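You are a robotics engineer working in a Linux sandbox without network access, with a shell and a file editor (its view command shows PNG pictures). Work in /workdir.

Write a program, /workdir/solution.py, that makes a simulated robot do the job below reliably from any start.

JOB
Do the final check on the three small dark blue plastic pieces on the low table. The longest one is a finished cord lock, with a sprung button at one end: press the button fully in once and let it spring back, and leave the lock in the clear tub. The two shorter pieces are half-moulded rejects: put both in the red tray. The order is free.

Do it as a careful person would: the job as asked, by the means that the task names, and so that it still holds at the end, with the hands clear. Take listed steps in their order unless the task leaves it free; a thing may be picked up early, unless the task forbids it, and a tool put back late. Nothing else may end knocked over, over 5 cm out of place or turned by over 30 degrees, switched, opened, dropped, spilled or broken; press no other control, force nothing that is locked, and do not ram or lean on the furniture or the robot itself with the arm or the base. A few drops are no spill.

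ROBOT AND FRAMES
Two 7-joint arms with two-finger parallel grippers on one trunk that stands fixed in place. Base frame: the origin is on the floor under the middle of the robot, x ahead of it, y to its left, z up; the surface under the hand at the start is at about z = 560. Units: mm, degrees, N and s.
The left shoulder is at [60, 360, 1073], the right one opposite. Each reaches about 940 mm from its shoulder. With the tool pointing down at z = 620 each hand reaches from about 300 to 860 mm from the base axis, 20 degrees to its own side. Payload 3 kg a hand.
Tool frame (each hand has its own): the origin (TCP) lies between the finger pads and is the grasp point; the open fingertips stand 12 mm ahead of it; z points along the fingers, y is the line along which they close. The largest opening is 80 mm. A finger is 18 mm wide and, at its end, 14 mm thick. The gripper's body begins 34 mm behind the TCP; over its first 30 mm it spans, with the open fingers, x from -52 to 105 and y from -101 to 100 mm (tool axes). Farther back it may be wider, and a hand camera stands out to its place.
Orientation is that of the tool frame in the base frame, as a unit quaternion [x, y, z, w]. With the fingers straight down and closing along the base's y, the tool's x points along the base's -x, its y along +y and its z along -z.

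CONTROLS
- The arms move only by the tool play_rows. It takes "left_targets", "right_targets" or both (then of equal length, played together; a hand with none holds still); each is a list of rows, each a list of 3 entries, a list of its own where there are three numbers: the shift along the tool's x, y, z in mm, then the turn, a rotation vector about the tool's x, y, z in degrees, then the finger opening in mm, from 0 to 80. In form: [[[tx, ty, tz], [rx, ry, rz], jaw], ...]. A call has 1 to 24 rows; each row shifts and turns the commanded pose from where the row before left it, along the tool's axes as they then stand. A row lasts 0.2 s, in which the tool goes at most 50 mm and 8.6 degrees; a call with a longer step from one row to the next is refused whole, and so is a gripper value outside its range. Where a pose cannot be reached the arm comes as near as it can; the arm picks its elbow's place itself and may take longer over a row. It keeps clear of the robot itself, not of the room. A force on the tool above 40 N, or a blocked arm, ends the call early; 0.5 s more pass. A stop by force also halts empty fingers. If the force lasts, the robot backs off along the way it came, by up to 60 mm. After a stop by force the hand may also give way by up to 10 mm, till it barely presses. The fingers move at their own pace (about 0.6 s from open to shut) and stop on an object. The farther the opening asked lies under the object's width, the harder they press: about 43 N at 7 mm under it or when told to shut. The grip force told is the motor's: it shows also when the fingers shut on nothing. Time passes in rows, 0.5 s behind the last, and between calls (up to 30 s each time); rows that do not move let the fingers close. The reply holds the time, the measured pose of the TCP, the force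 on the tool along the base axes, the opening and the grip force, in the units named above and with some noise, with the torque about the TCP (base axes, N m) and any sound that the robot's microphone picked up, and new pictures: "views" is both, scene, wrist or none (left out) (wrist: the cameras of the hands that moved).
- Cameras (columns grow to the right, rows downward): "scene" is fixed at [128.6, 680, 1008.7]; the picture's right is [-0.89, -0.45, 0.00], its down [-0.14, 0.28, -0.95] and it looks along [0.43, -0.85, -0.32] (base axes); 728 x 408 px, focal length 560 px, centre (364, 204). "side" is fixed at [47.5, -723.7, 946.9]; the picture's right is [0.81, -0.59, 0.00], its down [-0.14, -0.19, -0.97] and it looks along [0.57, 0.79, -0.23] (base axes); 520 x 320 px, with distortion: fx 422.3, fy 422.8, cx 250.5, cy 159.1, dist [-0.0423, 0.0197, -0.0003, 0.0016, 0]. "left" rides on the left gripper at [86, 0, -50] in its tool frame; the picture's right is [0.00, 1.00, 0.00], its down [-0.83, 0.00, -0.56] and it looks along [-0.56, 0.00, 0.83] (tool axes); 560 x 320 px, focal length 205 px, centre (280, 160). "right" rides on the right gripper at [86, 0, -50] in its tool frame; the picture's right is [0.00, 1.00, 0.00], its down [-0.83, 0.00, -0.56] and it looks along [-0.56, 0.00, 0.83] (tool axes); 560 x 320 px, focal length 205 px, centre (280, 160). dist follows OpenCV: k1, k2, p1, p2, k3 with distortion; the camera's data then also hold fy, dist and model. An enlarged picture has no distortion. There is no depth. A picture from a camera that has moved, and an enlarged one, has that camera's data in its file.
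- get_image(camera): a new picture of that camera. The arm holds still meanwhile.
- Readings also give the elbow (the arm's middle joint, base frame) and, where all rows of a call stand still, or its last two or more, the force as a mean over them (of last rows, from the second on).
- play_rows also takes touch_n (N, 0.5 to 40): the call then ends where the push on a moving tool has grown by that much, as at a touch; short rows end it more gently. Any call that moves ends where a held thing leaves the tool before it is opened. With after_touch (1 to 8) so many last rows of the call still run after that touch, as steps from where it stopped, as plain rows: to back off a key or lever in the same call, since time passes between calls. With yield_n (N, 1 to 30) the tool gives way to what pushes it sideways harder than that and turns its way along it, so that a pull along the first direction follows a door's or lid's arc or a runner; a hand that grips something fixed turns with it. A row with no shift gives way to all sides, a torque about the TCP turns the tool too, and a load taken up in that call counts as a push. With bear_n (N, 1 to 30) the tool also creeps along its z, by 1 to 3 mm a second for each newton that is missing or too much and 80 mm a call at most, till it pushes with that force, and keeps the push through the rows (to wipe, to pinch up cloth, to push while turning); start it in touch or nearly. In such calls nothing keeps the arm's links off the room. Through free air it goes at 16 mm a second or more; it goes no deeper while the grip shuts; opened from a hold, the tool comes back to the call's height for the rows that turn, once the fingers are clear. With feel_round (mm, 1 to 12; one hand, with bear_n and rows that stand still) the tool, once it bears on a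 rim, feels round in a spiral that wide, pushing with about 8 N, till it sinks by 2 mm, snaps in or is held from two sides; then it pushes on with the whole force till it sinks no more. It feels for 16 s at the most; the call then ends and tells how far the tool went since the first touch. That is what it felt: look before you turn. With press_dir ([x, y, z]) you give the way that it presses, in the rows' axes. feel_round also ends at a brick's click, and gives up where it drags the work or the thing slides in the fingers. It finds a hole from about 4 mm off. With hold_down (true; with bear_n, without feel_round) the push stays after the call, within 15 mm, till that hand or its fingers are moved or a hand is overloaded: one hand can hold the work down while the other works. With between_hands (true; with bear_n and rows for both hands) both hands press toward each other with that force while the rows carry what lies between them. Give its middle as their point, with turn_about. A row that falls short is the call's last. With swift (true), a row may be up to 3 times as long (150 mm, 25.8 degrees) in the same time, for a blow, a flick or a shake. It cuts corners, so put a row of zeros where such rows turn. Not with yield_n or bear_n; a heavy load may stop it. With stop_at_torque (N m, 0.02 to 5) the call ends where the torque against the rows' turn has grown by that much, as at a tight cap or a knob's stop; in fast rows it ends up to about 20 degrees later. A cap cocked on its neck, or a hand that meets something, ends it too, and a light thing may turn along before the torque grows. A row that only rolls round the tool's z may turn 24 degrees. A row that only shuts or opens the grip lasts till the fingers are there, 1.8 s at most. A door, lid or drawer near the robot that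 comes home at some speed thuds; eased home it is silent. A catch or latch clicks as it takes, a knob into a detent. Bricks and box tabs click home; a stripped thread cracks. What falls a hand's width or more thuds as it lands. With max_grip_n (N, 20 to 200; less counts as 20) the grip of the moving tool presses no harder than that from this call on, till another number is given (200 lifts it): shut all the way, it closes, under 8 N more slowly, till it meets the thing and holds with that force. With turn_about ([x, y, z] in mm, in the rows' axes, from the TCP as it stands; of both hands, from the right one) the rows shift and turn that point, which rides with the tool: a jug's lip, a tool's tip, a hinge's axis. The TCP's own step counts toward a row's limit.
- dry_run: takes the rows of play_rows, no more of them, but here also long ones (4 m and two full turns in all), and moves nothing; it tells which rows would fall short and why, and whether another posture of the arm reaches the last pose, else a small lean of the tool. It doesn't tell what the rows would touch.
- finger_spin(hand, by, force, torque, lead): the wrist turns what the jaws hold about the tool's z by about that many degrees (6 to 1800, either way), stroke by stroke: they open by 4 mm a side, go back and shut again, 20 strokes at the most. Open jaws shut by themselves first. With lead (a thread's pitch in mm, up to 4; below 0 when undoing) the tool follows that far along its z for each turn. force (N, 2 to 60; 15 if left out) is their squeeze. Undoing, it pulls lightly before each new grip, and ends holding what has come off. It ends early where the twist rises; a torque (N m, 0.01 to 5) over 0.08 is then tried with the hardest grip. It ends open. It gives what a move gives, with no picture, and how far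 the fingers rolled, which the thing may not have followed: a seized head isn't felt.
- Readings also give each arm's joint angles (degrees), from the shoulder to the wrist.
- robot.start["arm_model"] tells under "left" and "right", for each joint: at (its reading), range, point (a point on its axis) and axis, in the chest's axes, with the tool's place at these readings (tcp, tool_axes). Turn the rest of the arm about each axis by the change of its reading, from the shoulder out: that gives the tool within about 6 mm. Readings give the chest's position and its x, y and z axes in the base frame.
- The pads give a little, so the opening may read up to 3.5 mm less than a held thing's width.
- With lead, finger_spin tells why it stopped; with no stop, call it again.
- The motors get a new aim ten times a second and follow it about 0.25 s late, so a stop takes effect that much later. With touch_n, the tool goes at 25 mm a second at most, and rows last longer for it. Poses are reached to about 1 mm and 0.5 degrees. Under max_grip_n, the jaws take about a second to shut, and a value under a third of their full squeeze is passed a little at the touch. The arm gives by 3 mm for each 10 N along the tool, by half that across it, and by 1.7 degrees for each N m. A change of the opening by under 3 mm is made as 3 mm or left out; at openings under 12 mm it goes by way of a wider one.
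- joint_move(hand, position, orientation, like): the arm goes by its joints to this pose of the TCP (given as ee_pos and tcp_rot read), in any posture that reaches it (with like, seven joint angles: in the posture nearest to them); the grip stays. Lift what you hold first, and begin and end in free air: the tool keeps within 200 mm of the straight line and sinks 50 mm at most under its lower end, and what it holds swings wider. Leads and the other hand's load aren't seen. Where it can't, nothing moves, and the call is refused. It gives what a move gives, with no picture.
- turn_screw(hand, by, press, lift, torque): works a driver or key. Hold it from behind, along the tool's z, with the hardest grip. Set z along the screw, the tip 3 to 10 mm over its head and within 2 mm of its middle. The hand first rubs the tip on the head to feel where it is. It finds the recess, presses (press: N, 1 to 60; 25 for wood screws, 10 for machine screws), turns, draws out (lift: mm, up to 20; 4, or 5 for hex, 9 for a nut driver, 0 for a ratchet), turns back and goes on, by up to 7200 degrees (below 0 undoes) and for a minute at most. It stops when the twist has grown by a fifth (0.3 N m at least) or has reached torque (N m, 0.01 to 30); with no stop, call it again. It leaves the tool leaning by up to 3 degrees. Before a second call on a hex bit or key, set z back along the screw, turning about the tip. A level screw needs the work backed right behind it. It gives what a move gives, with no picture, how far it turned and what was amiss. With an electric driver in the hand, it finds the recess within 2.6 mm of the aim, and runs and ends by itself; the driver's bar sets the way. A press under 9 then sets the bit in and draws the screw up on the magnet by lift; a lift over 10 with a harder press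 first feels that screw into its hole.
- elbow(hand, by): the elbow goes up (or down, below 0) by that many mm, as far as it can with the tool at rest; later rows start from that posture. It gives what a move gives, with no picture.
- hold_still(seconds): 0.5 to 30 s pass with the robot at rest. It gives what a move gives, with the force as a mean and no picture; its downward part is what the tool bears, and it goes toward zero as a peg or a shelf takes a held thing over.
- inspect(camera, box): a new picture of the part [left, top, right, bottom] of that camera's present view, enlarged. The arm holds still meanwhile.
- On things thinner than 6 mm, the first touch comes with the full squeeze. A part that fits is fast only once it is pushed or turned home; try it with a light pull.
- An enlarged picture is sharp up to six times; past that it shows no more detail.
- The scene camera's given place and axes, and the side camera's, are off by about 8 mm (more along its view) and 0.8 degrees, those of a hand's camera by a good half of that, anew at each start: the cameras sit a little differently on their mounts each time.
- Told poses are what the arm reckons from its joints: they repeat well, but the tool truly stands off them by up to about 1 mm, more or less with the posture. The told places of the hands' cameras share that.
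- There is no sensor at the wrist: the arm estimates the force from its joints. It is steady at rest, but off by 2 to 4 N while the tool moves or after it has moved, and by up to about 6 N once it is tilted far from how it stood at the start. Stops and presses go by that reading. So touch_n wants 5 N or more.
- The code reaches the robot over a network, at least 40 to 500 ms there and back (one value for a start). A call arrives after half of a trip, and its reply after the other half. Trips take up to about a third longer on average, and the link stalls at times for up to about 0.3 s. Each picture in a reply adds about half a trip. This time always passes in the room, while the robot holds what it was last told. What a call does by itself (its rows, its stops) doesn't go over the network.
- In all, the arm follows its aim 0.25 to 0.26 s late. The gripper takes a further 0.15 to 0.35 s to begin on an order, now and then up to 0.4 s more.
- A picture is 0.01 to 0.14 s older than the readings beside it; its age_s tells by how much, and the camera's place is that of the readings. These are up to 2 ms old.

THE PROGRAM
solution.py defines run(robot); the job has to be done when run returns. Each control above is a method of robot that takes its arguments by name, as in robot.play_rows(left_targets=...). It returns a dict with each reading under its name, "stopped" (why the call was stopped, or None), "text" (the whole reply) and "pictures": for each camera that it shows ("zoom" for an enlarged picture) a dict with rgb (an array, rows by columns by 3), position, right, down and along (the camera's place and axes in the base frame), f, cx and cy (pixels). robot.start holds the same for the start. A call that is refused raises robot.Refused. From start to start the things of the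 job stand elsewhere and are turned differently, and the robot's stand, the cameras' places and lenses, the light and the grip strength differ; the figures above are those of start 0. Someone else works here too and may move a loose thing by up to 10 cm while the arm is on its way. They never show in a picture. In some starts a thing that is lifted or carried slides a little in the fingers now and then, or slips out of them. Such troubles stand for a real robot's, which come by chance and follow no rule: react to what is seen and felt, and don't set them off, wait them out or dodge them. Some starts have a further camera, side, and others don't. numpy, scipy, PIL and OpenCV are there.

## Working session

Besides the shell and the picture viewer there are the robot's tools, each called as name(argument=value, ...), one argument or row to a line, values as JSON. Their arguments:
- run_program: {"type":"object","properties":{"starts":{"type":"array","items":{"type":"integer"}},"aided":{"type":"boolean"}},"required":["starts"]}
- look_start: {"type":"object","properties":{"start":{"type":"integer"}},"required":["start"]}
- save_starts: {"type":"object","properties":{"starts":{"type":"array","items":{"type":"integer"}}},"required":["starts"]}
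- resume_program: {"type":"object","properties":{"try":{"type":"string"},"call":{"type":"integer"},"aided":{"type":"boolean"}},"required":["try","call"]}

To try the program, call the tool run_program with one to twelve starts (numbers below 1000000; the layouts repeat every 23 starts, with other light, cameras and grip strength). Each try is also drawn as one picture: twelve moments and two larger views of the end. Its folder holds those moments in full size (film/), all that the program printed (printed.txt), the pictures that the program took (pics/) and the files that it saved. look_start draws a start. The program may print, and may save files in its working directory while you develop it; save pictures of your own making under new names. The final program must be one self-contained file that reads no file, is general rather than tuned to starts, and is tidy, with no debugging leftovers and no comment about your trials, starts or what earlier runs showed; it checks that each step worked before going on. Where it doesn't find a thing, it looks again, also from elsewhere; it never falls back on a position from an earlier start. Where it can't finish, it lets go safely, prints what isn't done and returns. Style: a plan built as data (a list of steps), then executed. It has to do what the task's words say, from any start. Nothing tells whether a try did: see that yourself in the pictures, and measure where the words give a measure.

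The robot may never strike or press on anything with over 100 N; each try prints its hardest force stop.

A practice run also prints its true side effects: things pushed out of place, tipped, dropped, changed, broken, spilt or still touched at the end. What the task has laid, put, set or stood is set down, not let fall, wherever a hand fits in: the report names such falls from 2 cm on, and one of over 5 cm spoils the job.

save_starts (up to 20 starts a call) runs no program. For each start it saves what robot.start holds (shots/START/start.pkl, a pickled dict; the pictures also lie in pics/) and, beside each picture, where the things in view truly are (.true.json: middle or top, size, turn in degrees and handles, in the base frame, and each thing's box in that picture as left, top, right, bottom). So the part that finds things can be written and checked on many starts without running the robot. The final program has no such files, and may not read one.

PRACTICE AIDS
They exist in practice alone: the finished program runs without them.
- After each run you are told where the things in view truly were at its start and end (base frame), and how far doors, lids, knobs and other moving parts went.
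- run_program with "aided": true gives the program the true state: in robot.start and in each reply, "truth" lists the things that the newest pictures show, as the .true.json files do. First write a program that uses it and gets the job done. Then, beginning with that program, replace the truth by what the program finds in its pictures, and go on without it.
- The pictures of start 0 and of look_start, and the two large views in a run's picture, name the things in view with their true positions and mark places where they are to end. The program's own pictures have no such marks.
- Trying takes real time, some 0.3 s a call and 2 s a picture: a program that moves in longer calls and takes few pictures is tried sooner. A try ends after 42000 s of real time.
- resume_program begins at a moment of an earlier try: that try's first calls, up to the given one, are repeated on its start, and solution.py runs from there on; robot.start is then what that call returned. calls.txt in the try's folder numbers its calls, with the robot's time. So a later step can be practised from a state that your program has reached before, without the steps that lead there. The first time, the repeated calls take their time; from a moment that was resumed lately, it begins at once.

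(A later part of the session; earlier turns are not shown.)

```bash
    # Getting about.

    def above(self, pose):
        """The pose raised so far that the hand and its camera pass over everything."""
        return with_height(pose, self.scene.table + HOVER + max(pose[4], 0))

    def rise(self, arm):
        clear = self.above(arm.pose)
        if arm.position[2] < clear[2] - 3:
            arm.move(clear, stride=15)

    def park(self, arm):
        self.rise(arm)
        arm.jaw = WIDE_OPEN
        arm.move(arm.own_side(PARKED))

    def use(self, arm):
        """Work with this arm from now on, with the other one out of its way."""
        if arm is not self.arm:
            self.park(next(other for other in self.arms if other is not arm))
            self.arm = arm
        self.rise(arm)
        if not arm.calibrated:
            arm.calibrate()

    def make_safe(self):
        """Put back what the hand holds and lift the hand clear."""
        arm = self.arm
        if arm is None:
            return
        self.rise(arm)
        if arm.load is not None:
            self.carry_to(arm.picked_at)
            arm.lower(arm.picked_at)
            arm.let_go()
            self.rise(arm)

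    # Looking.

    def scan(self, aimed_at=()):
        """Note the containers and pieces that the hand's camera shows from where it is."""
        scene, view = self.scene, self.arm.look()
        seen = scene.note_containers(view, aimed_at)
        looked = []
        for spot in find_spots(view, scene)[:10]:
            if all(np.linalg.norm(spot - other) > 20 for other in looked):
                looked.append(spot)
                point = at_height(spot, scene.table + 5)
                times = np.clip(np.linalg.norm(point - view.pos) / 40, 3, 6)
                for piece in find_pieces(self.arm.enlarge(view, view.project(point), times), scene):
                    scene.note_piece(piece)
                    looked.append(piece.xy)
        return seen

    def search(self, found, what, least=1):
        """Look over the table from one place after another, with either hand, till found() holds."""
        self.scene.pieces = []
        for arm in sorted(self.arms, key=lambda arm: arm is not self.arm):
            self.use(arm)
            arm.jaw = WIDE_OPEN
            for count, place in enumerate(SURVEY_PLACES, 1):
                arm.move(arm.own_side(place))
                self.scan(aimed_at=HOME.values() if count == least else ())
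                if count >= least and found():
                    return
        raise Trouble(f"could not find {what}")

    def locate(self, container):
        if container not in self.scene.containers:
            self.search(lambda: container in self.scene.containers, "the " + container)
        return self.scene.containers[container]

    def look_into(self, container):
        """Note afresh, from straight above, where the container stands and what lies in it."""
        scene = self.scene
        for height, aside in ((220, 0), (260, 40), (300, -40)):
            middle = self.locate(container)[:2]
            arm = min(self.arms, key=lambda arm: arm.distance(middle) - 60 * (arm is self.arm))
            self.use(arm)
            yaw = arm.bearing(middle)
            xy = arm.shoulder[:2] + [min(arm.distance(middle) + 20, 775), aside] @ plane_axes(yaw)
            arm.move(np.array([*xy, scene.table + height, yaw, 0.0]))
            scene.pieces = [p for p in scene.pieces if scene.container_at(p.xy) != container]
            if container in self.scan([container]) and np.linalg.norm(scene.containers[container][:2] - middle) < 25:
                return
        del scene.containers[container]
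        raise Trouble(f"the {container} is not where it was")

    def measure(self, piece):
        """The piece as seen from close above, or None if it is no longer there."""
        scene, view = self.scene, self.arm.look()
        scene.note_containers(view)
        scene.pieces = [other for other in scene.pieces if other is not piece]
        close = self.arm.enlarge(view, view.project(piece.middle), 3)
        found = min((other for other in find_pieces(close, scene) if other.kind == piece.kind),
                    key=lambda other: np.linalg.norm(other.xy - piece.xy), default=None)
        if found is not None:
            scene.note_piece(found)
            scene.note_clutter(view, found)
        return found

    # Choosing poses.

    def best_option(self, arm, options, body, target=None):
        """Of rows [*pose, jaw, cost], the cheapest that the arm reaches with room to spare, or None."""
        options = options[arm.reaches(options)]
        best, least = None, np.inf
        for option in options[np.argsort(options[:, 6], kind="stable")]:
            if option[6] >= least:
                break
            room = self.scene.clearance(option[:3] + rotation(option).apply(body(option[5])), target)
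            cost = option[6] + 0.15 * max(14 - room, 0) ** 2
            if room > 2 and cost < least:
                best, least = np.append(option[:6], cost), cost
        return best

    def choose(self, options, body, target=None):
        """The best (pose, jaw) for the working arm that a dry run bears out."""
        for _ in range(8):
            best = self.best_option(self.arm, options, body, target)
            if best is None:
                break
            if self.arm.can_go([self.above(best), best[:5]]):
                return best[:5], best[5]
            options = options[np.abs(options[:, 3:5] - best[3:5]).max(1) > 1]
        raise Trouble("found no pose that the hand reaches and has room in")

    def grasp_options(self, arm, piece, end_to_end):
        """Ways to straddle the piece. Only a reject may be taken end to end for carrying."""
        ways = [(90, 0)] if end_to_end else [(0, 0)] + [(90, 8)] * (piece.kind == "reject")
        leans = range(-20, 21, 10) if end_to_end else range(-40, 41, 10)
        options = []
        for (turn, penalty), flip, lean, play in product(ways, (0, 180), leans, (20, 10)):
            yaw = arm.wrap(piece.yaw + turn + flip)
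            pose = np.array([0, 0, piece.floor + tip_depth(lean), yaw, lean])
            pose[:2] = piece.xy - rotation(pose).apply([np.clip(lean / 6, -5, 5), 0, FINGERTIP - 4])[:2]
            cost = penalty + 0.4 * abs(lean) + 0.6 * (20 - play) + 0.02 * abs(yaw - arm.bearing(piece.xy))
            options.append([*pose, (piece.length if turn else piece.width) + play, cost])
        return np.array(options)

    def release_options(self, arm, container, load, gap):
        """Poses in the container, as low as its floor and, under the gripper's body, its rim allow."""
        scene, place = self.scene, self.locate(container)
        half, rim = (np.full(2, TUB_FOOT), TUB_HEIGHT) if container == "tub" else (TRAY_INSIDE, TRAY_HEIGHT)
        steps = np.arange(-56, 57, 7)
        offsets = grid(steps[np.abs(steps) < half[0] - 10], steps[np.abs(steps) < half[1] - 10])
        xy, off_middle = place[:2] + offsets @ plane_axes(place[2]), np.linalg.norm(offsets, axis=1)
        options = []
        for turn, lean, extra in product((0, -20, 20, -45, 45, -90, 90), range(0, 31, 5), (0, 7, 14, 28)):
            turned = np.array([0, 0, 0, arm.bearing(place) + turn, lean])
            depth = max(tip_depth(lean), -rotation(turned).apply(load)[:, 2].min())
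            resting = scene.table + FLOOR_THICKNESS + depth
            z = max(resting + 1.5, scene.table + rim + 3.5 - unit(lean) @ [PALM, -PALM_EDGE]) + extra
            cost = 0.2 * lean + (z - resting) + 0.02 * abs(turn) + 0.05 * off_middle
            options.append(np.column_stack([xy, np.tile([z, *turned[3:], gap + 12], (len(xy), 1)), cost]))
        return np.vstack(options)

    def best_arm(self, piece, end_to_end):
        """The arm that is best placed both to take the piece and to bring it home."""
        load = grid([-piece.length / 2, piece.length / 2], [0], [FINGERTIP + 1])

        def cost(arm):
            grasp = self.best_option(arm, self.grasp_options(arm, piece, end_to_end), hand_points, piece)
            release = self.best_option(arm, self.release_options(arm, HOME[piece.kind], load, piece.width), hand_points)
            return sum(penalty if best is None else best[6] for best, penalty in ((grasp, 1000), (release, 200)))

        return min(self.arms, key=lambda arm: cost(arm) - 2 * (arm is self.arm))

    # Handling.

    def straddle(self, kind, end_to_end=False):
        """Bring the open fingers down around a loose piece of that kind and return the piece."""
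        scene = self.scene
        self.locate(HOME[kind])
        if not scene.loose(kind):
            self.search(lambda: scene.loose(kind), "a loose " + kind)
        piece, scene.clutter = scene.loose(kind)[0], None
        self.use(self.best_arm(piece, end_to_end))
        arm, moved = self.arm, np.inf
        for _ in range(5):
            pose, arm.jaw = self.choose(self.grasp_options(arm, piece, end_to_end), hand_points, piece)
            arm.move(self.above(pose))
            if moved < 8:
                break
            before, piece = piece, self.measure(piece)
            if piece is None:
                raise Trouble(f"the {kind} is not where it was")
            moved = np.linalg.norm(piece.xy - before.xy)
        else:
            raise Trouble(f"the {kind} does not lie still")
        touched = arm.lower(pose, beyond=12)
        error = arm.position[2] - pose[2]
        if not touched or error > 3.5:
            raise Trouble("the fingertips did not come down on the table")
        scene.table += error
        arm.move(with_height(pose, arm.position[2] + 1), stride=5)
        return piece

    def pick_up(self, kind):
        piece, arm = self.straddle(kind), self.arm
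        self.scene.pieces.remove(piece)
        arm.set_jaw(0)
        if not EMPTY_GAP < arm.gap < LONGEST_REJECT:
            arm.let_go()
            raise Trouble(f"the fingers did not close on the {kind}")
        rod = rod_points(*piece.xy, piece.yaw, piece.length, piece.width, piece.width, piece.floor)
        arm.load, arm.picked_at = arm.rotation.inv().apply(rod[::3] - arm.position), arm.pose

    def carry_to(self, goal):
        """Bring the held piece over the goal, as low as is clear, round the tub rather than over it."""
        arm, start = self.arm, self.arm.pose
        body = np.vstack([hand_points(arm.gap), arm.load])
        sideways = np.array([*unit(heading(goal - start) + 90), 0, 0, 0])
        for height, swerve in product((55, 70, 85, 100, 130), (0, 50, -50, 100, -100)):
            stops = [with_height(pose, self.scene.table + height)
                     for pose in (start, (start + goal) / 2 + swerve * sideways, goal)]
            path = np.vstack([np.linspace(a, b, 25) for a, b in zip(stops, stops[1:])])
            if arm.reaches(path).all() and all(
                    self.scene.clearance(pose[:3] + rotation(pose).apply(body), headroom=5) > 15 for pose in path):
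                for pose, stride in zip(stops, (15, 25, 25)):
                    arm.move(pose, stride)
                return
        raise Trouble("found no clear way for the piece")

    def set_down(self, container):
        scene, arm = self.scene, self.arm
        moved = np.inf
        for _ in range(5):
            planned_for = scene.containers[container]
            pose, _ = self.choose(self.release_options(arm, container, arm.load, arm.gap),
                                  lambda jaw: np.vstack([hand_points(jaw), arm.load]))
            self.carry_to(pose)
            if moved < 10:
                if not arm.lower(pose) or arm.position[2] < pose[2] + 5:
                    arm.let_go()
                    self.rise(arm)
                    return
                self.rise(arm)
            self.sight(container)
            moved = np.linalg.norm(scene.containers[container][:2] - planned_for[:2])
        raise Trouble(f"could not get down into the {container}")

    def sight(self, container):
        """See the container anew with a piece in hand, from higher up if need be."""
        arm, pose = self.arm, self.arm.pose
        for height, back in ((None, 0), (HOVER + 20, 20), (220, 60)):
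            if height:
                self.rise(arm)
                arm.move(with_height(pose, self.scene.table + height) - [*(back * unit(pose[3])), 0, 0, 0], 25)
            if container in self.scene.note_containers(arm.look(), [container]):
                return
        raise Trouble(f"the {container} is not where it was")

    # The plan's actions.

    def find_all(self):
        scene = self.scene
        self.search(lambda: len(scene.containers) == 2 and scene.loose("lock") and len(scene.loose("reject")) >= 2,
                    "everything", least=2)

    def press(self):
        """Squeeze the lock end to end; the opening tells whether the button went fully in."""
        lock, arm = self.straddle("lock", end_to_end=True), self.arm
        opening = arm.jaw
        arm.set_jaw(0)
        stroke = lock.length - arm.gap
        arm.set_jaw(opening)
        self.rise(arm)
        if not BUTTON_STROKE - 1.5 < stroke < BUTTON_STROKE + 5:
            raise Trouble("the button was not pressed home")
        after = self.measure(lock)
        if after is not None and after.length < lock.length - BUTTON_STROKE / 2:
            raise Trouble("the button did not spring back")

    def put(self, kind, count):
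        """Bring pieces of that kind home till count of them are seen to lie there."""
        scene = self.scene
        if len(scene.at_home(kind)) < count and not scene.loose(kind):
            self.search(lambda: scene.loose(kind) or len(scene.at_home(kind)) >= count, "the " + kind)
        if len(scene.at_home(kind)) < count:
            self.pick_up(kind)
            self.set_down(HOME[kind])
            self.look_into(HOME[kind])
        if len(scene.at_home(kind)) < count:
            raise Trouble(f"the {kind} is not seen in the {HOME[kind]}")

    def recheck(self, kind, count):
        self.look_into(HOME[kind])
        self.put(kind, count)


def attempt(robot, title, action, *args):
    try:
        action(*args)
        return True
    except (Trouble, robot.Refused) as trouble:
        print(f"{title}: {trouble}")
        return False


def run(robot):
    job, undone = Job(robot), []
    for step in PLAN:
        for _ in range(0 if step.needs in undone else step.attempts):
            if attempt(robot, step.title, getattr(job, step.action), *step.args):
                break
            attempt(robot, "let go safely", job.make_safe)
        else:
            undone.append(step.title)
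    if job.arm is not None:
        attempt(robot, "take the hand away", job.park, job.arm)
    print("Not done: " + "; ".join(undone) if undone else "The job is done.")
E
cat > t_main.py <<'E'
# offline test of main.py's vision on the aided logs
from data import *
import main as M, collections, time, sys
from main import *
np.set_printoptions(linewidth=200,suppress=True,precision=2)
class FakeArm:
    def __init__(s,r,h,shift): st=r['state']; s.position=np.array(st[h+'_ee_pos']); s.rotation=Rotation.from_quat(st[h+'_tcp_rot']); s.gap=st[h+'_finger_gap']; s.camera_shift=shift
def views(pat,tags):
    for name,L in logs(pat):
        for h in('left','right'):
            R=[r for t,c,b,r in L if t=='calz' and c==h]
            V=[View(pic(r),FakeArm(r,h,np.zeros(3))) for r in R]; mk=find_pad_marks(V)
            if mk is None: print('NO MARKS',name,h); continue
            a=FakeArm(R[-1],h,0); v=V[-1]; rays=(mk-v.mid)/v.f
            s=v.axes@(a.position+a.rotation.apply(PAD_MARK)-v.pos)-np.append(rays.mean(0),1)*(a.gap-PAD_BULGE)/(rays[1,0]-rays[0,0])
            for t,c,b,r in L:
                if c==h and t.split()[0] in tags: yield name,h,t,View(pic(r),FakeArm(r,h,s)),{t['name']:t for t in r['truth']}
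def centre(t):
    c=np.array(t['centre'][:2],float)
    return c+4*unit(t['yaw']-90) if 'lock' in t['name'] else c
if __name__=='__main__':
  S=collections.defaultdict(list); last={}
  for name,h,t,v,T in views('runs/005*',('survey1','survey2','over','after','after2','hover','end','hoverz','survey1z')):
    last.setdefault(name,{}).update(T); A=last[name]; sc=Scene()
    if 'z' in t.split()[0][-1]:
        for p in find_pieces(v,sc):
            n=min((n for n in T if 'half' in n or 'finished' in n),key=lambda n:np.linalg.norm(centre(T[n])-p.xy))
            S[t.split()[0]+n[-6:]].append([*(p.xy-centre(T[n])),(p.yaw-T[n]['yaw'])%180-90,p.length,p.width])
        continue
    for n,f in(('empty clear tub',find_tub),('red parts tray',find_tray)):
        q=f(v,560.)
        S[n[-4:]+' '+t[:10]].append([np.nan]*2 if q is None else [np.linalg.norm(q[:2]-A[n]['centre'][:2]),abs((q[2]-A[n]['yaw']+90)%180-90)*('tray' in n)])
        if q is not None: sc.containers[n.split()[-1]]=q
    if t.startswith(('survey','after2','end')):
        sp=find_spots(v,sc); P=[centre(T[n]) for n in T if 'half' in n or 'finished' in n]
        S['spots '+t[:10]].append([len(sp),len(P),sum(any(np.linalg.norm(s-p)<15 for s in sp) for p in P)])
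  for k,a in sorted(S.items()):
    a=np.array(a,float); g=a[~np.isnan(a[:,0])]
    print(k,len(g),'/',len(a),*((g.mean(0),g.min(0),g.max(0)) if len(g) else ()))
E
time python3 t_main.py
```

```text
 tub after empt 12 / 12 [1.27 0.  ] [0. 0.] [2. 0.]
 tub after red  6 / 24 [2.31 0.  ] [0.5 0. ] [4.53 0.  ]
 tub after2 emp 12 / 12 [1.57 0.  ] [0.71 0.  ] [2.55 0.  ]
 tub after2 red 18 / 24 [3. 0.] [0.5 0. ] [6.4 0. ]
 tub end 12 / 12 [3.65 0.  ] [1.12 0.  ] [7.38 0.  ]
 tub hover fini 1 / 24 [0.5 0. ] [0.5 0. ] [0.5 0. ]
 tub hover half 1 / 24 [0.71 0.  ] [0.71 0.  ] [0.71 0.  ]
 tub over empty 12 / 12 [0.95 0.  ] [0. 0.] [1.8 0. ]
 tub over red p 4 / 24 [2.17 0.  ] [0.5 0. ] [4.53 0.  ]
 tub survey1 20 / 24 [3.31 0.  ] [0.71 0.  ] [6.26 0.  ]
 tub survey2 24 / 24 [2.44 0.  ] [0.71 0.  ] [4.72 0.  ]
hoverzbarrel 12 / 12 [ 0.73 -0.23 -0.28 13.81  9.37] [-0.76 -1.35 -0.77 13.58  9.29] [ 2.15  1.45  0.48 14.04  9.54]
hoverzd lock 24 / 24 [ 0.48 -0.51 -1.04 31.37  9.34] [-1.11 -2.32 -2.96 30.92  9.09] [ 1.98  0.96  0.11 31.92  9.59]
hoverzlunger 12 / 12 [ 0.19 -0.3  -0.69 10.68  7.56] [-1.15 -1.14 -1.22 10.53  7.47] [ 1.76  1.79 -0.26 10.9   7.68]
spots after2 emp 12 / 12 [6.92 2.75 1.33] [3. 2. 1.] [23.  3.  3.]
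spots after2 red 24 / 24 [4.08 2.75 2.38] [1. 2. 1.] [9. 3. 3.]
spots end 12 / 12 [12.42  3.    2.42] [7. 3. 1.] [21.  3.  3.]
spots survey1 24 / 24 [6.62 2.54 2.21] [3. 2. 1.] [15.  3.  3.]
spots survey2 24 / 24 [7.29 2.54 0.88] [2. 2. 0.] [19.  3.  2.]
survey1zbarrel 24 / 24 [ 0.89 -0.2  -3.56 12.42  9.2 ] [ -1.44  -2.7  -10.54  10.56   8.54] [ 4.37  2.68  1.25 13.22  9.94]
survey1zd lock 13 / 13 [ 2.3  -0.08 -1.71 30.33  9.26] [-0.26 -2.5  -3.83 29.44  8.5 ] [12.59  1.91  0.41 31.1  10.13]
survey1zlunger 24 / 24 [ 1.64 -0.64 -3.49 10.03  4.57] [ -1.04  -3.21 -19.24  10.     4.  ] [ 5.35  1.86  3.   10.78  5.78]
tray after empt 5 / 12 [3.73 2.25] [1.05 0.26] [7.45 4.93]
tray after red  24 / 24 [1.35 0.47] [0.15 0.  ] [2.77 1.33]
tray after2 emp 7 / 12 [3.92 1.48] [1.78 0.13] [7.9  3.04]
tray after2 red 24 / 24 [1.61 0.73] [0.36 0.01] [3.26 3.09]
tray end 11 / 12 [2.52 1.03] [0.94 0.07] [5.3  2.52]
tray hover fini 6 / 24 [ 9.84 17.34] [1.85 0.46] [38.08 89.62]
tray hover half 3 / 24 [3.83 2.2 ] [1.75 0.31] [5.59 5.72]
tray over empty 4 / 12 [8.42 3.19] [2.1 0.2] [20.36  5.01]
tray over red p 21 / 24 [1.26 0.63] [0.36 0.02] [2.11 1.49]
tray survey1 20 / 24 [3.48 1.65] [0.66 0.03] [10.39  3.81]
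tray survey2 21 / 24 [3.2  1.75] [0.68 0.06] [6.69 8.85]
real	0m39.759s
user	0m39.100s
sys	0m1.034s
```

```bash
cd /workdir && wc -l main.py && sed -n 1,380p main.py
```

```text
858 main.py
"""Final check of a cord lock and two half-moulded rejects.

The rejects go into the red tray. The lock is squeezed end to end once, which presses
its button home, and is then taken by its barrel and left in the clear tub. Everything
is found with the hand cameras, which are first calibrated on their own finger pads.

Units are mm and degrees. A pose is [x, y, z, yaw, lean]: at yaw 0 and lean 0 the fingers
point down and close along the base's y; a positive lean tips them toward the yaw's heading.
"""
from dataclasses import dataclass
from itertools import product

import cv2
import numpy as np
from scipy import ndimage
from scipy.optimize import least_squares
from scipy.spatial import cKDTree
from scipy.spatial.transform import Rotation


@dataclass(frozen=True)
class Step:
    title: str
    action: str
    args: tuple = ()
    needs: str = ""
    attempts: int = 6


PRESS = "press the cord lock's button and let it spring back"
LOCK_IN_TUB = "leave the cord lock in the tub"
REJECTS_IN_TRAY = "put the second reject in the tray"
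PLAN = [
    Step("find the pieces, the tub and the tray", "find_all", attempts=1),
    Step("put the first reject in the tray", "put", ("reject", 1)),
    Step(REJECTS_IN_TRAY, "put", ("reject", 2)),
    Step(PRESS, "press", attempts=4),
    Step(LOCK_IN_TUB, "put", ("lock", 1), needs=PRESS),
    Step("see both rejects lie in the tray", "recheck", ("reject", 2), needs=REJECTS_IN_TRAY, attempts=3),
    Step("see the cord lock lie in the tub", "recheck", ("lock", 1), needs=LOCK_IN_TUB, attempts=3),
]
HOME = {"lock": "tub", "reject": "tray"}

# The things of the job.
TABLE_HEIGHT = 560.0
WORK_LOW, WORK_HIGH = np.array([230.0, -450.0]), np.array([960.0, 450.0])
TUB_RIM, TUB_FOOT, TUB_HEIGHT = 71.0, 50.0, 62.0
TRAY_RIM, TRAY_FOOT, TRAY_INSIDE = np.array([[77.0, 54.5], [66.0, 43.5], [68.0, 45.5]])
TRAY_HEIGHT, FLOOR_THICKNESS, CLUTTER_HEIGHT = 35.0, 4.0, 30.0
LONGEST_REJECT, BUTTON_STROKE = 21.0, 5.0

# The robot. Places are those of the left hand; the right hand's are mirrored.
FINGERTIP, FINGER_HALF, PALM, PALM_EDGE = 12.0, 9.0, 34.0, 18.0
WRIST_BACK, WRIST_SIDE, ARM_SPAN = 207.0, 88.0, 708.0
PAD_MARK, PAD_BULGE = np.array([2.9, 0.0, 14.7]), 1.6
WIDE_OPEN, EMPTY_GAP, HOVER = 80.0, 3.0, 90.0
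PARKED = (400, 480, 900)
CALIBRATION_PLACES = [(620, 100, 840), (400, 60, 860), (430, 60, 680), (400, 0, 720), (480, 140, 700)]
SURVEY_PLACES = [(400, 60, 860), (620, 100, 840), (380, 260, 780), (400, -120, 780),
                 (720, 240, 780), (640, -80, 780), (520, 60, 760), (340, 80, 760)]


class Trouble(Exception):
    """A step did not work out as planned."""


# ---------------------------------------------------------------- geometry

def unit(degrees):
    angle = np.radians(degrees)
    return np.stack([np.cos(angle), np.sin(angle)], -1)


def heading(vector):
    return np.degrees(np.arctan2(vector[..., 1], vector[..., 0]))


def plane_axes(yaw):
    return unit(np.array([yaw, yaw + 90.0]))


def at_height(xy, z):
    xy = np.asarray(xy, float)[..., :2]
    return np.concatenate([xy, np.full(xy.shape[:-1] + (1,), float(z))], -1)


def with_height(pose, z):
    return np.array([pose[0], pose[1], z, pose[3], pose[4]])


def grid(*axes):
    return np.stack(np.meshgrid(*axes, indexing="ij"), -1).reshape(-1, len(axes)).astype(float)


def rotation(pose):
    return Rotation.from_euler("ZY", np.stack([pose[..., 3], 180 - pose[..., 4]], -1), degrees=True)


def tip_depth(lean):
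    """How far the lowest edge of a fingertip lies under the TCP."""
    return unit(np.abs(lean)) @ [FINGERTIP, FINGER_HALF]


def finger_boxes(gap):
    """Both fingers as (low corner, high corner) boxes in the tool frame."""
    sections = [(9.5, 16, -3, FINGERTIP), (10.5, 21, -20, -3), (11, 27, -PALM, -20)]
    return [((-half, side * gap / 2, back), (half, side * (gap / 2 + thick), front))
            for half, thick, back, front in sections for side in (-1, 1)]


def hand_points(gap):
    """Points on the fingers, under the gripper's body and under its camera, in the tool frame."""
    parts = [grid(*np.linspace(low, high, 3).T) for low, high in finger_boxes(gap)]
    parts.append(grid(np.linspace(-PALM_EDGE, PALM_EDGE, 7), np.linspace(-101, 101, 31), [-PALM]))
    parts.append(grid([-28, 28], np.linspace(-101, 101, 31), [-PALM - 8]))
    parts.append(grid(np.linspace(-52, 60, 17), np.linspace(-20, 20, 5), [-PALM - 11]))
    parts.append(grid(np.linspace(66, 105, 7), np.linspace(-20, 20, 5), [-PALM]))
    return np.vstack(parts)


SPOKES = unit(np.arange(0, 360, 7.5))


def rod_points(x, y, yaw, length, width, end_width, floor):
    """A lying round rod, bevelled and perhaps tapering."""
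    along, across = at_height(plane_axes(yaw), 0)
    ring = SPOKES[::2] @ [across, [0, 0, 1]]
    parts = [ring * radius * scale + along * end * (length / 2 - radius * inset) + [0, 0, radius]
             for end, radius in ((-1, width / 2), (1, end_width / 2))
             for scale, inset in ((1, 0.24), (0.76, 0))]
    return np.vstack(parts) + [x, y, floor]


def tray_points(x, y, yaw, table):
    def loop(half, z, corner=12.0):
        local = np.sign(SPOKES + 1e-6) * (half - corner) + corner * SPOKES
        return at_height(local @ plane_axes(yaw) + [x, y], table + z)
    return np.vstack([loop(TRAY_RIM, TRAY_HEIGHT), loop(TRAY_RIM, TRAY_HEIGHT - 5), loop(TRAY_FOOT, 0)])


def in_work_area(xy):
    return bool(np.all((xy > WORK_LOW) & (xy < WORK_HIGH)))


# ---------------------------------------------------------------- seeing

@dataclass(eq=False)
class Piece:
    xy: np.ndarray
    yaw: float
    length: float
    width: float
    floor: float

    @property
    def kind(self):
        return "lock" if self.length > LONGEST_REJECT else "reject"

    @property
    def middle(self):
        return at_height(self.xy, self.floor + self.width / 2)


class View:
    """A hand camera's picture with its geometry and colour maps."""

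    def __init__(self, picture, arm):
        self.axes = np.array([picture[name] for name in ("right", "down", "along")], float)
        self.pos = np.array(picture["position"], float) + arm.camera_shift @ self.axes
        self.f = float(picture["f"])
        self.mid = np.array([picture["cx"], picture["cy"]], float) - 0.5
        r, g, b = cv2.GaussianBlur(np.asarray(picture["rgb"], np.float32), (0, 0), 0.6).transpose(2, 0, 1)
        self.light = np.ascontiguousarray(r)
        self.blue = (b - r) / (b + r + 20)
        self.red = (r - g) / (r + g + 20) > 0.19
        self.wood = ((g - b) / (g + b + 20) > 0.15) & ~self.red
        self.free = np.ones(r.shape, bool)
        for low, high in finger_boxes(arm.gap) + [((-25, -101, -40), (PALM_EDGE, 101, -PALM))]:
            corners = grid(*zip(np.minimum(low, high) - 2, np.maximum(low, high) + 2))
            self.free &= ~self.silhouette(arm.position + arm.rotation.apply(corners))

    def project(self, points):
        local = (np.asarray(points, float) - self.pos) @ self.axes.T
        return self.mid + self.f * local[..., :2] / np.maximum(local[..., 2:], 1.0)

    def on_plane(self, pixels, z):
        ray = (np.asarray(pixels, float) - self.mid) / self.f @ self.axes[:2] + self.axes[2]
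        return (self.pos + ray * (z - self.pos[2]) / np.minimum(ray[..., 2:], -0.02))[..., :2]

    def extent(self, points):
        """How far the points' picture reaches along each spoke."""
        return (self.project(points) @ SPOKES.T).max(0)

    def silhouette(self, points):
        mask = np.zeros(self.light.shape, np.uint8)
        corners = self.project(points).clip(-2e4, 2e4).round().astype(np.int32)
        return cv2.fillConvexPoly(mask, cv2.convexHull(corners), 1) > 0

    def sample(self, image, points):
        pixels = self.project(points).astype(np.float32)
        return cv2.remap(image.astype(np.float32), pixels[..., 0], pixels[..., 1], cv2.INTER_LINEAR)


def regions(mask, least):
    labels, _ = ndimage.label(mask)
    sizes = np.bincount(labels.ravel())
    return [ndimage.binary_fill_holes(labels == k) for k in np.nonzero(sizes >= least)[0] if k]


def pixels_of(mask):
    return np.argwhere(mask)[:, ::-1].astype(float)


def halo(mask, near, far):
    distance = cv2.distanceTransform((~mask).astype(np.uint8), cv2.DIST_L2, 3)
    return (distance > near) & (distance <= far)


def find_pad_marks(views):
    """Inner column and tip row of both black pads, from pictures whose backgrounds differ."""
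    light = np.max([view.light for view in views], 0)
    skip, width = light.shape[0] // 6, light.shape[1]
    marks = []
    for half in (light[skip:, :width // 2], light[skip:, ::-1][:, :width // 2]):
        dark = half < (np.percentile(half, 2) + np.median(half)) / 2
        pad = max(regions(ndimage.binary_opening(dark, iterations=2), 1500), key=np.sum, default=None)
        if pad is None:
            return None
        pad = ndimage.binary_dilation(pad, iterations=3) & dark
        inner_edge = (pad * np.arange(pad.shape[1])).max(1)
        tip = np.argmax(pad.any(1))
        inner = np.sort(inner_edge[tip:tip + 70])[-10:].mean()
        if inner < 50:
            return None
        tip_edge = pad[:, int(inner) - 45:int(inner) - 20].argmax(0)
        if np.ptp(tip_edge) > 4 or np.median(tip_edge) > tip + 5:
            return None
        marks.append([inner + 0.5, np.median(tip_edge) + skip - 0.5])
    marks[1][0] = width - 1 - marks[1][0]
    return np.array(marks) if abs(marks[0][1] - marks[1][1]) < 12 else None


def find_tub(view, table):
    """The tub's middle, from the pale ring that its rim draws on the plane at the rim's height."""
    step, pad = 1.5, 54
    xs, ys = (np.arange(low - pad * step, high + pad * step, step) for low, high in zip(WORK_LOW, WORK_HIGH))
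    plane = at_height(grid(xs, ys).reshape(len(xs), len(ys), 2), table + TUB_HEIGHT - 1)
    tint, seen = view.sample(view.blue, plane), view.sample(view.free, plane) > 0.99

    def moved(image, offset):
        i, j = (offset / step).round().astype(int) + pad
        return image[i:i + len(xs) - 2 * pad, j:j + len(ys) - 2 * pad]

    total, count = 0.0, 0.0
    for spoke in SPOKES:
        inner, rim, outer = (spoke * (TUB_RIM + offset) for offset in (-7, -0.5, 6))
        valid = moved(seen, inner) & moved(seen, outer)
        edge, ridge = moved(tint, rim) - moved(tint, outer), moved(tint, rim) - moved(tint, inner)
        total = total + valid * np.clip(np.minimum(edge / 0.2, 0.4 + ridge / 0.1), -0.5, 1)
        count = count + valid
    score = ndimage.gaussian_filter(total / np.maximum(count, 0.75 * len(SPOKES)), 0.7)
    i, j = np.unravel_index(score.argmax(), score.shape)
    return np.array([xs[i + pad], ys[j + pad], 0.0]) if score[i, j] > 0.3 else None


def find_tray(view, table):
    """The tray's [x, y, yaw], from fitting its shape to a red outline on the table."""
    unhidden = ndimage.binary_erosion(view.free, iterations=3)
    for mask in regions(ndimage.binary_opening(view.red & view.free), 400):
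        middle = view.on_plane(pixels_of(mask).mean(0), table + TRAY_HEIGHT / 2)
        outline = pixels_of(mask & ~ndimage.binary_erosion(mask) & unhidden)[::2]
        if not in_work_area(middle) or len(outline) < 20 or view.wood[halo(mask, 2, 6) & view.free].mean() < 0.4:
            continue
        mm_per_pixel = np.linalg.norm(view.pos - at_height(middle, table)) / view.f

        def misfit(pose):
            return ((outline @ SPOKES.T - view.extent(tray_points(*pose, table))).max(1) + 0.5) * mm_per_pixel

        def overlap(pose):
            shape = view.silhouette(tray_points(*pose, table)) & view.free
            return (shape & mask).sum() / (shape | mask).sum()

        pose = max((least_squares(misfit, [*middle, yaw], loss="cauchy", f_scale=2, max_nfev=30).x
                    for yaw in (0, 45, 90, 135)), key=overlap)
        whole = cv2.contourArea(cv2.convexHull(view.project(tray_points(*pose, table)).astype(np.float32)))
        if overlap(pose) > 0.85 and mask.sum() > 0.65 * whole:
            return pose
    return None


def find_spots(view, scene):
    """Where small dark things lie on the table or in the containers."""
    around = cv2.morphologyEx(view.light, cv2.MORPH_CLOSE, np.ones((21, 21), np.uint8))
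    spots = []
    for mask in regions((view.light < 0.6 * around) & (view.blue > -0.25) & view.free, 3):
        flat = view.on_plane(pixels_of(mask), scene.table + 5)
        middle = flat.mean(0)
        if in_work_area(middle) and np.ptp(flat, axis=0).max() < 60:
            if scene.container_at(middle) or view.wood[halo(mask, 2, 6)].mean() > 0.4:
                spots.append((view.blue[mask].max(), middle))
    return [middle for _, middle in sorted(spots, key=lambda spot: -spot[0])]


def find_pieces(view, scene):
    """The dark blue pieces in an enlarged picture, each fitted as a lying rod."""
    dark = view.light < 0.5 * np.percentile(view.light, 70)
    unhidden = ndimage.binary_erosion(view.free, iterations=2)
    pieces = []
    for mask in regions(dark & (view.blue > -0.12), 25):
        if not unhidden[mask].all() or np.percentile(view.blue[mask], 75) < 0.12:
            continue
        pixels = pixels_of(mask)
        floor = scene.floor_at(view.on_plane(pixels.mean(0), scene.table + 7))
        flat = view.on_plane(pixels, floor + 5)
        spread, directions = np.linalg.eigh(np.cov(flat.T))
        length = np.sqrt(12 * spread[1])
        if not 7 < length < 50:
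            continue
        seen = (pixels @ SPOKES.T).max(0) + 0.5
        mm_per_pixel = np.linalg.norm(view.pos - at_height(flat[0], floor)) / view.f
        fit = min((least_squares(lambda rod: (view.extent(rod_points(*rod, floor)) - seen) * mm_per_pixel,
                                 [*flat.mean(0), heading(directions[:, 1]) + turn, np.clip(length, 11, 35), 8, 8],
                                 bounds=([-np.inf] * 3 + [10, 4, 4], [np.inf] * 3 + [40, 11, 11]), max_nfev=25)
                   for turn in (0, 60, 120)), key=lambda result: result.cost)
        if np.sqrt(np.mean(fit.fun ** 2)) < 1.2:
            pieces.append(Piece(fit.x[:2], fit.x[2], fit.x[3], max(fit.x[4:]), floor))
    return pieces


class Scene:
    """What is known of the table and of the things on it."""

    def __init__(self):
        self.table = TABLE_HEIGHT
        self.containers = {}
        self.pieces = []
        self.clutter = None

    def note_containers(self, view, aimed_at=()):
        """Take over what the picture shows; from a passing glance only what is new or has moved."""
        seen = []
        for name, find in (("tub", find_tub), ("tray", find_tray)):
            pose, known = find(view, self.table), self.containers.get(name)
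            if pose is not None:
                seen.append(name)
                if known is None or name in aimed_at or np.linalg.norm(pose[:2] - known[:2]) > 15:
                    self.containers[name] = pose
        return seen

    def note_piece(self, piece):
        self.pieces = [other for other in self.pieces if np.linalg.norm(other.xy - piece.xy) > 8] + [piece]

    def note_clutter(self, view, piece):
        """Whatever is neither wood nor the piece itself, close around the piece."""
        mask = ndimage.binary_opening(~view.wood & ~view.red & view.free)
        flat = view.on_plane(pixels_of(mask)[::3], self.table + 5)
        local = np.abs((flat - piece.xy) @ plane_axes(piece.yaw).T)
        near = flat[(local.max(1) < 90) & np.any(local > [piece.length / 2 + 5, piece.width / 2 + 5], 1)]
        self.clutter = cKDTree(near) if len(near) else None

    def in_tray_frame(self, xy):
        tray = self.containers["tray"]
        return np.abs((xy - tray[:2]) @ plane_axes(tray[2]).T)

    def container_at(self, xy):
        if "tub" in self.containers and np.linalg.norm(xy - self.containers["tub"][:2]) < TUB_FOOT + 4:
            return "tub"
        if "tray" in self.containers and np.all(self.in_tray_frame(xy) < TRAY_INSIDE + 2):
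            return "tray"
        return None

    def floor_at(self, xy):
        return self.table + (FLOOR_THICKNESS if self.container_at(xy) else 0.0)

    def at_home(self, kind):
        return [p for p in self.pieces if p.kind == kind and self.container_at(p.xy) == HOME[kind]]

    def loose(self, kind):
        return [p for p in self.pieces if p.kind == kind and self.container_at(p.xy) != HOME[kind]]
```

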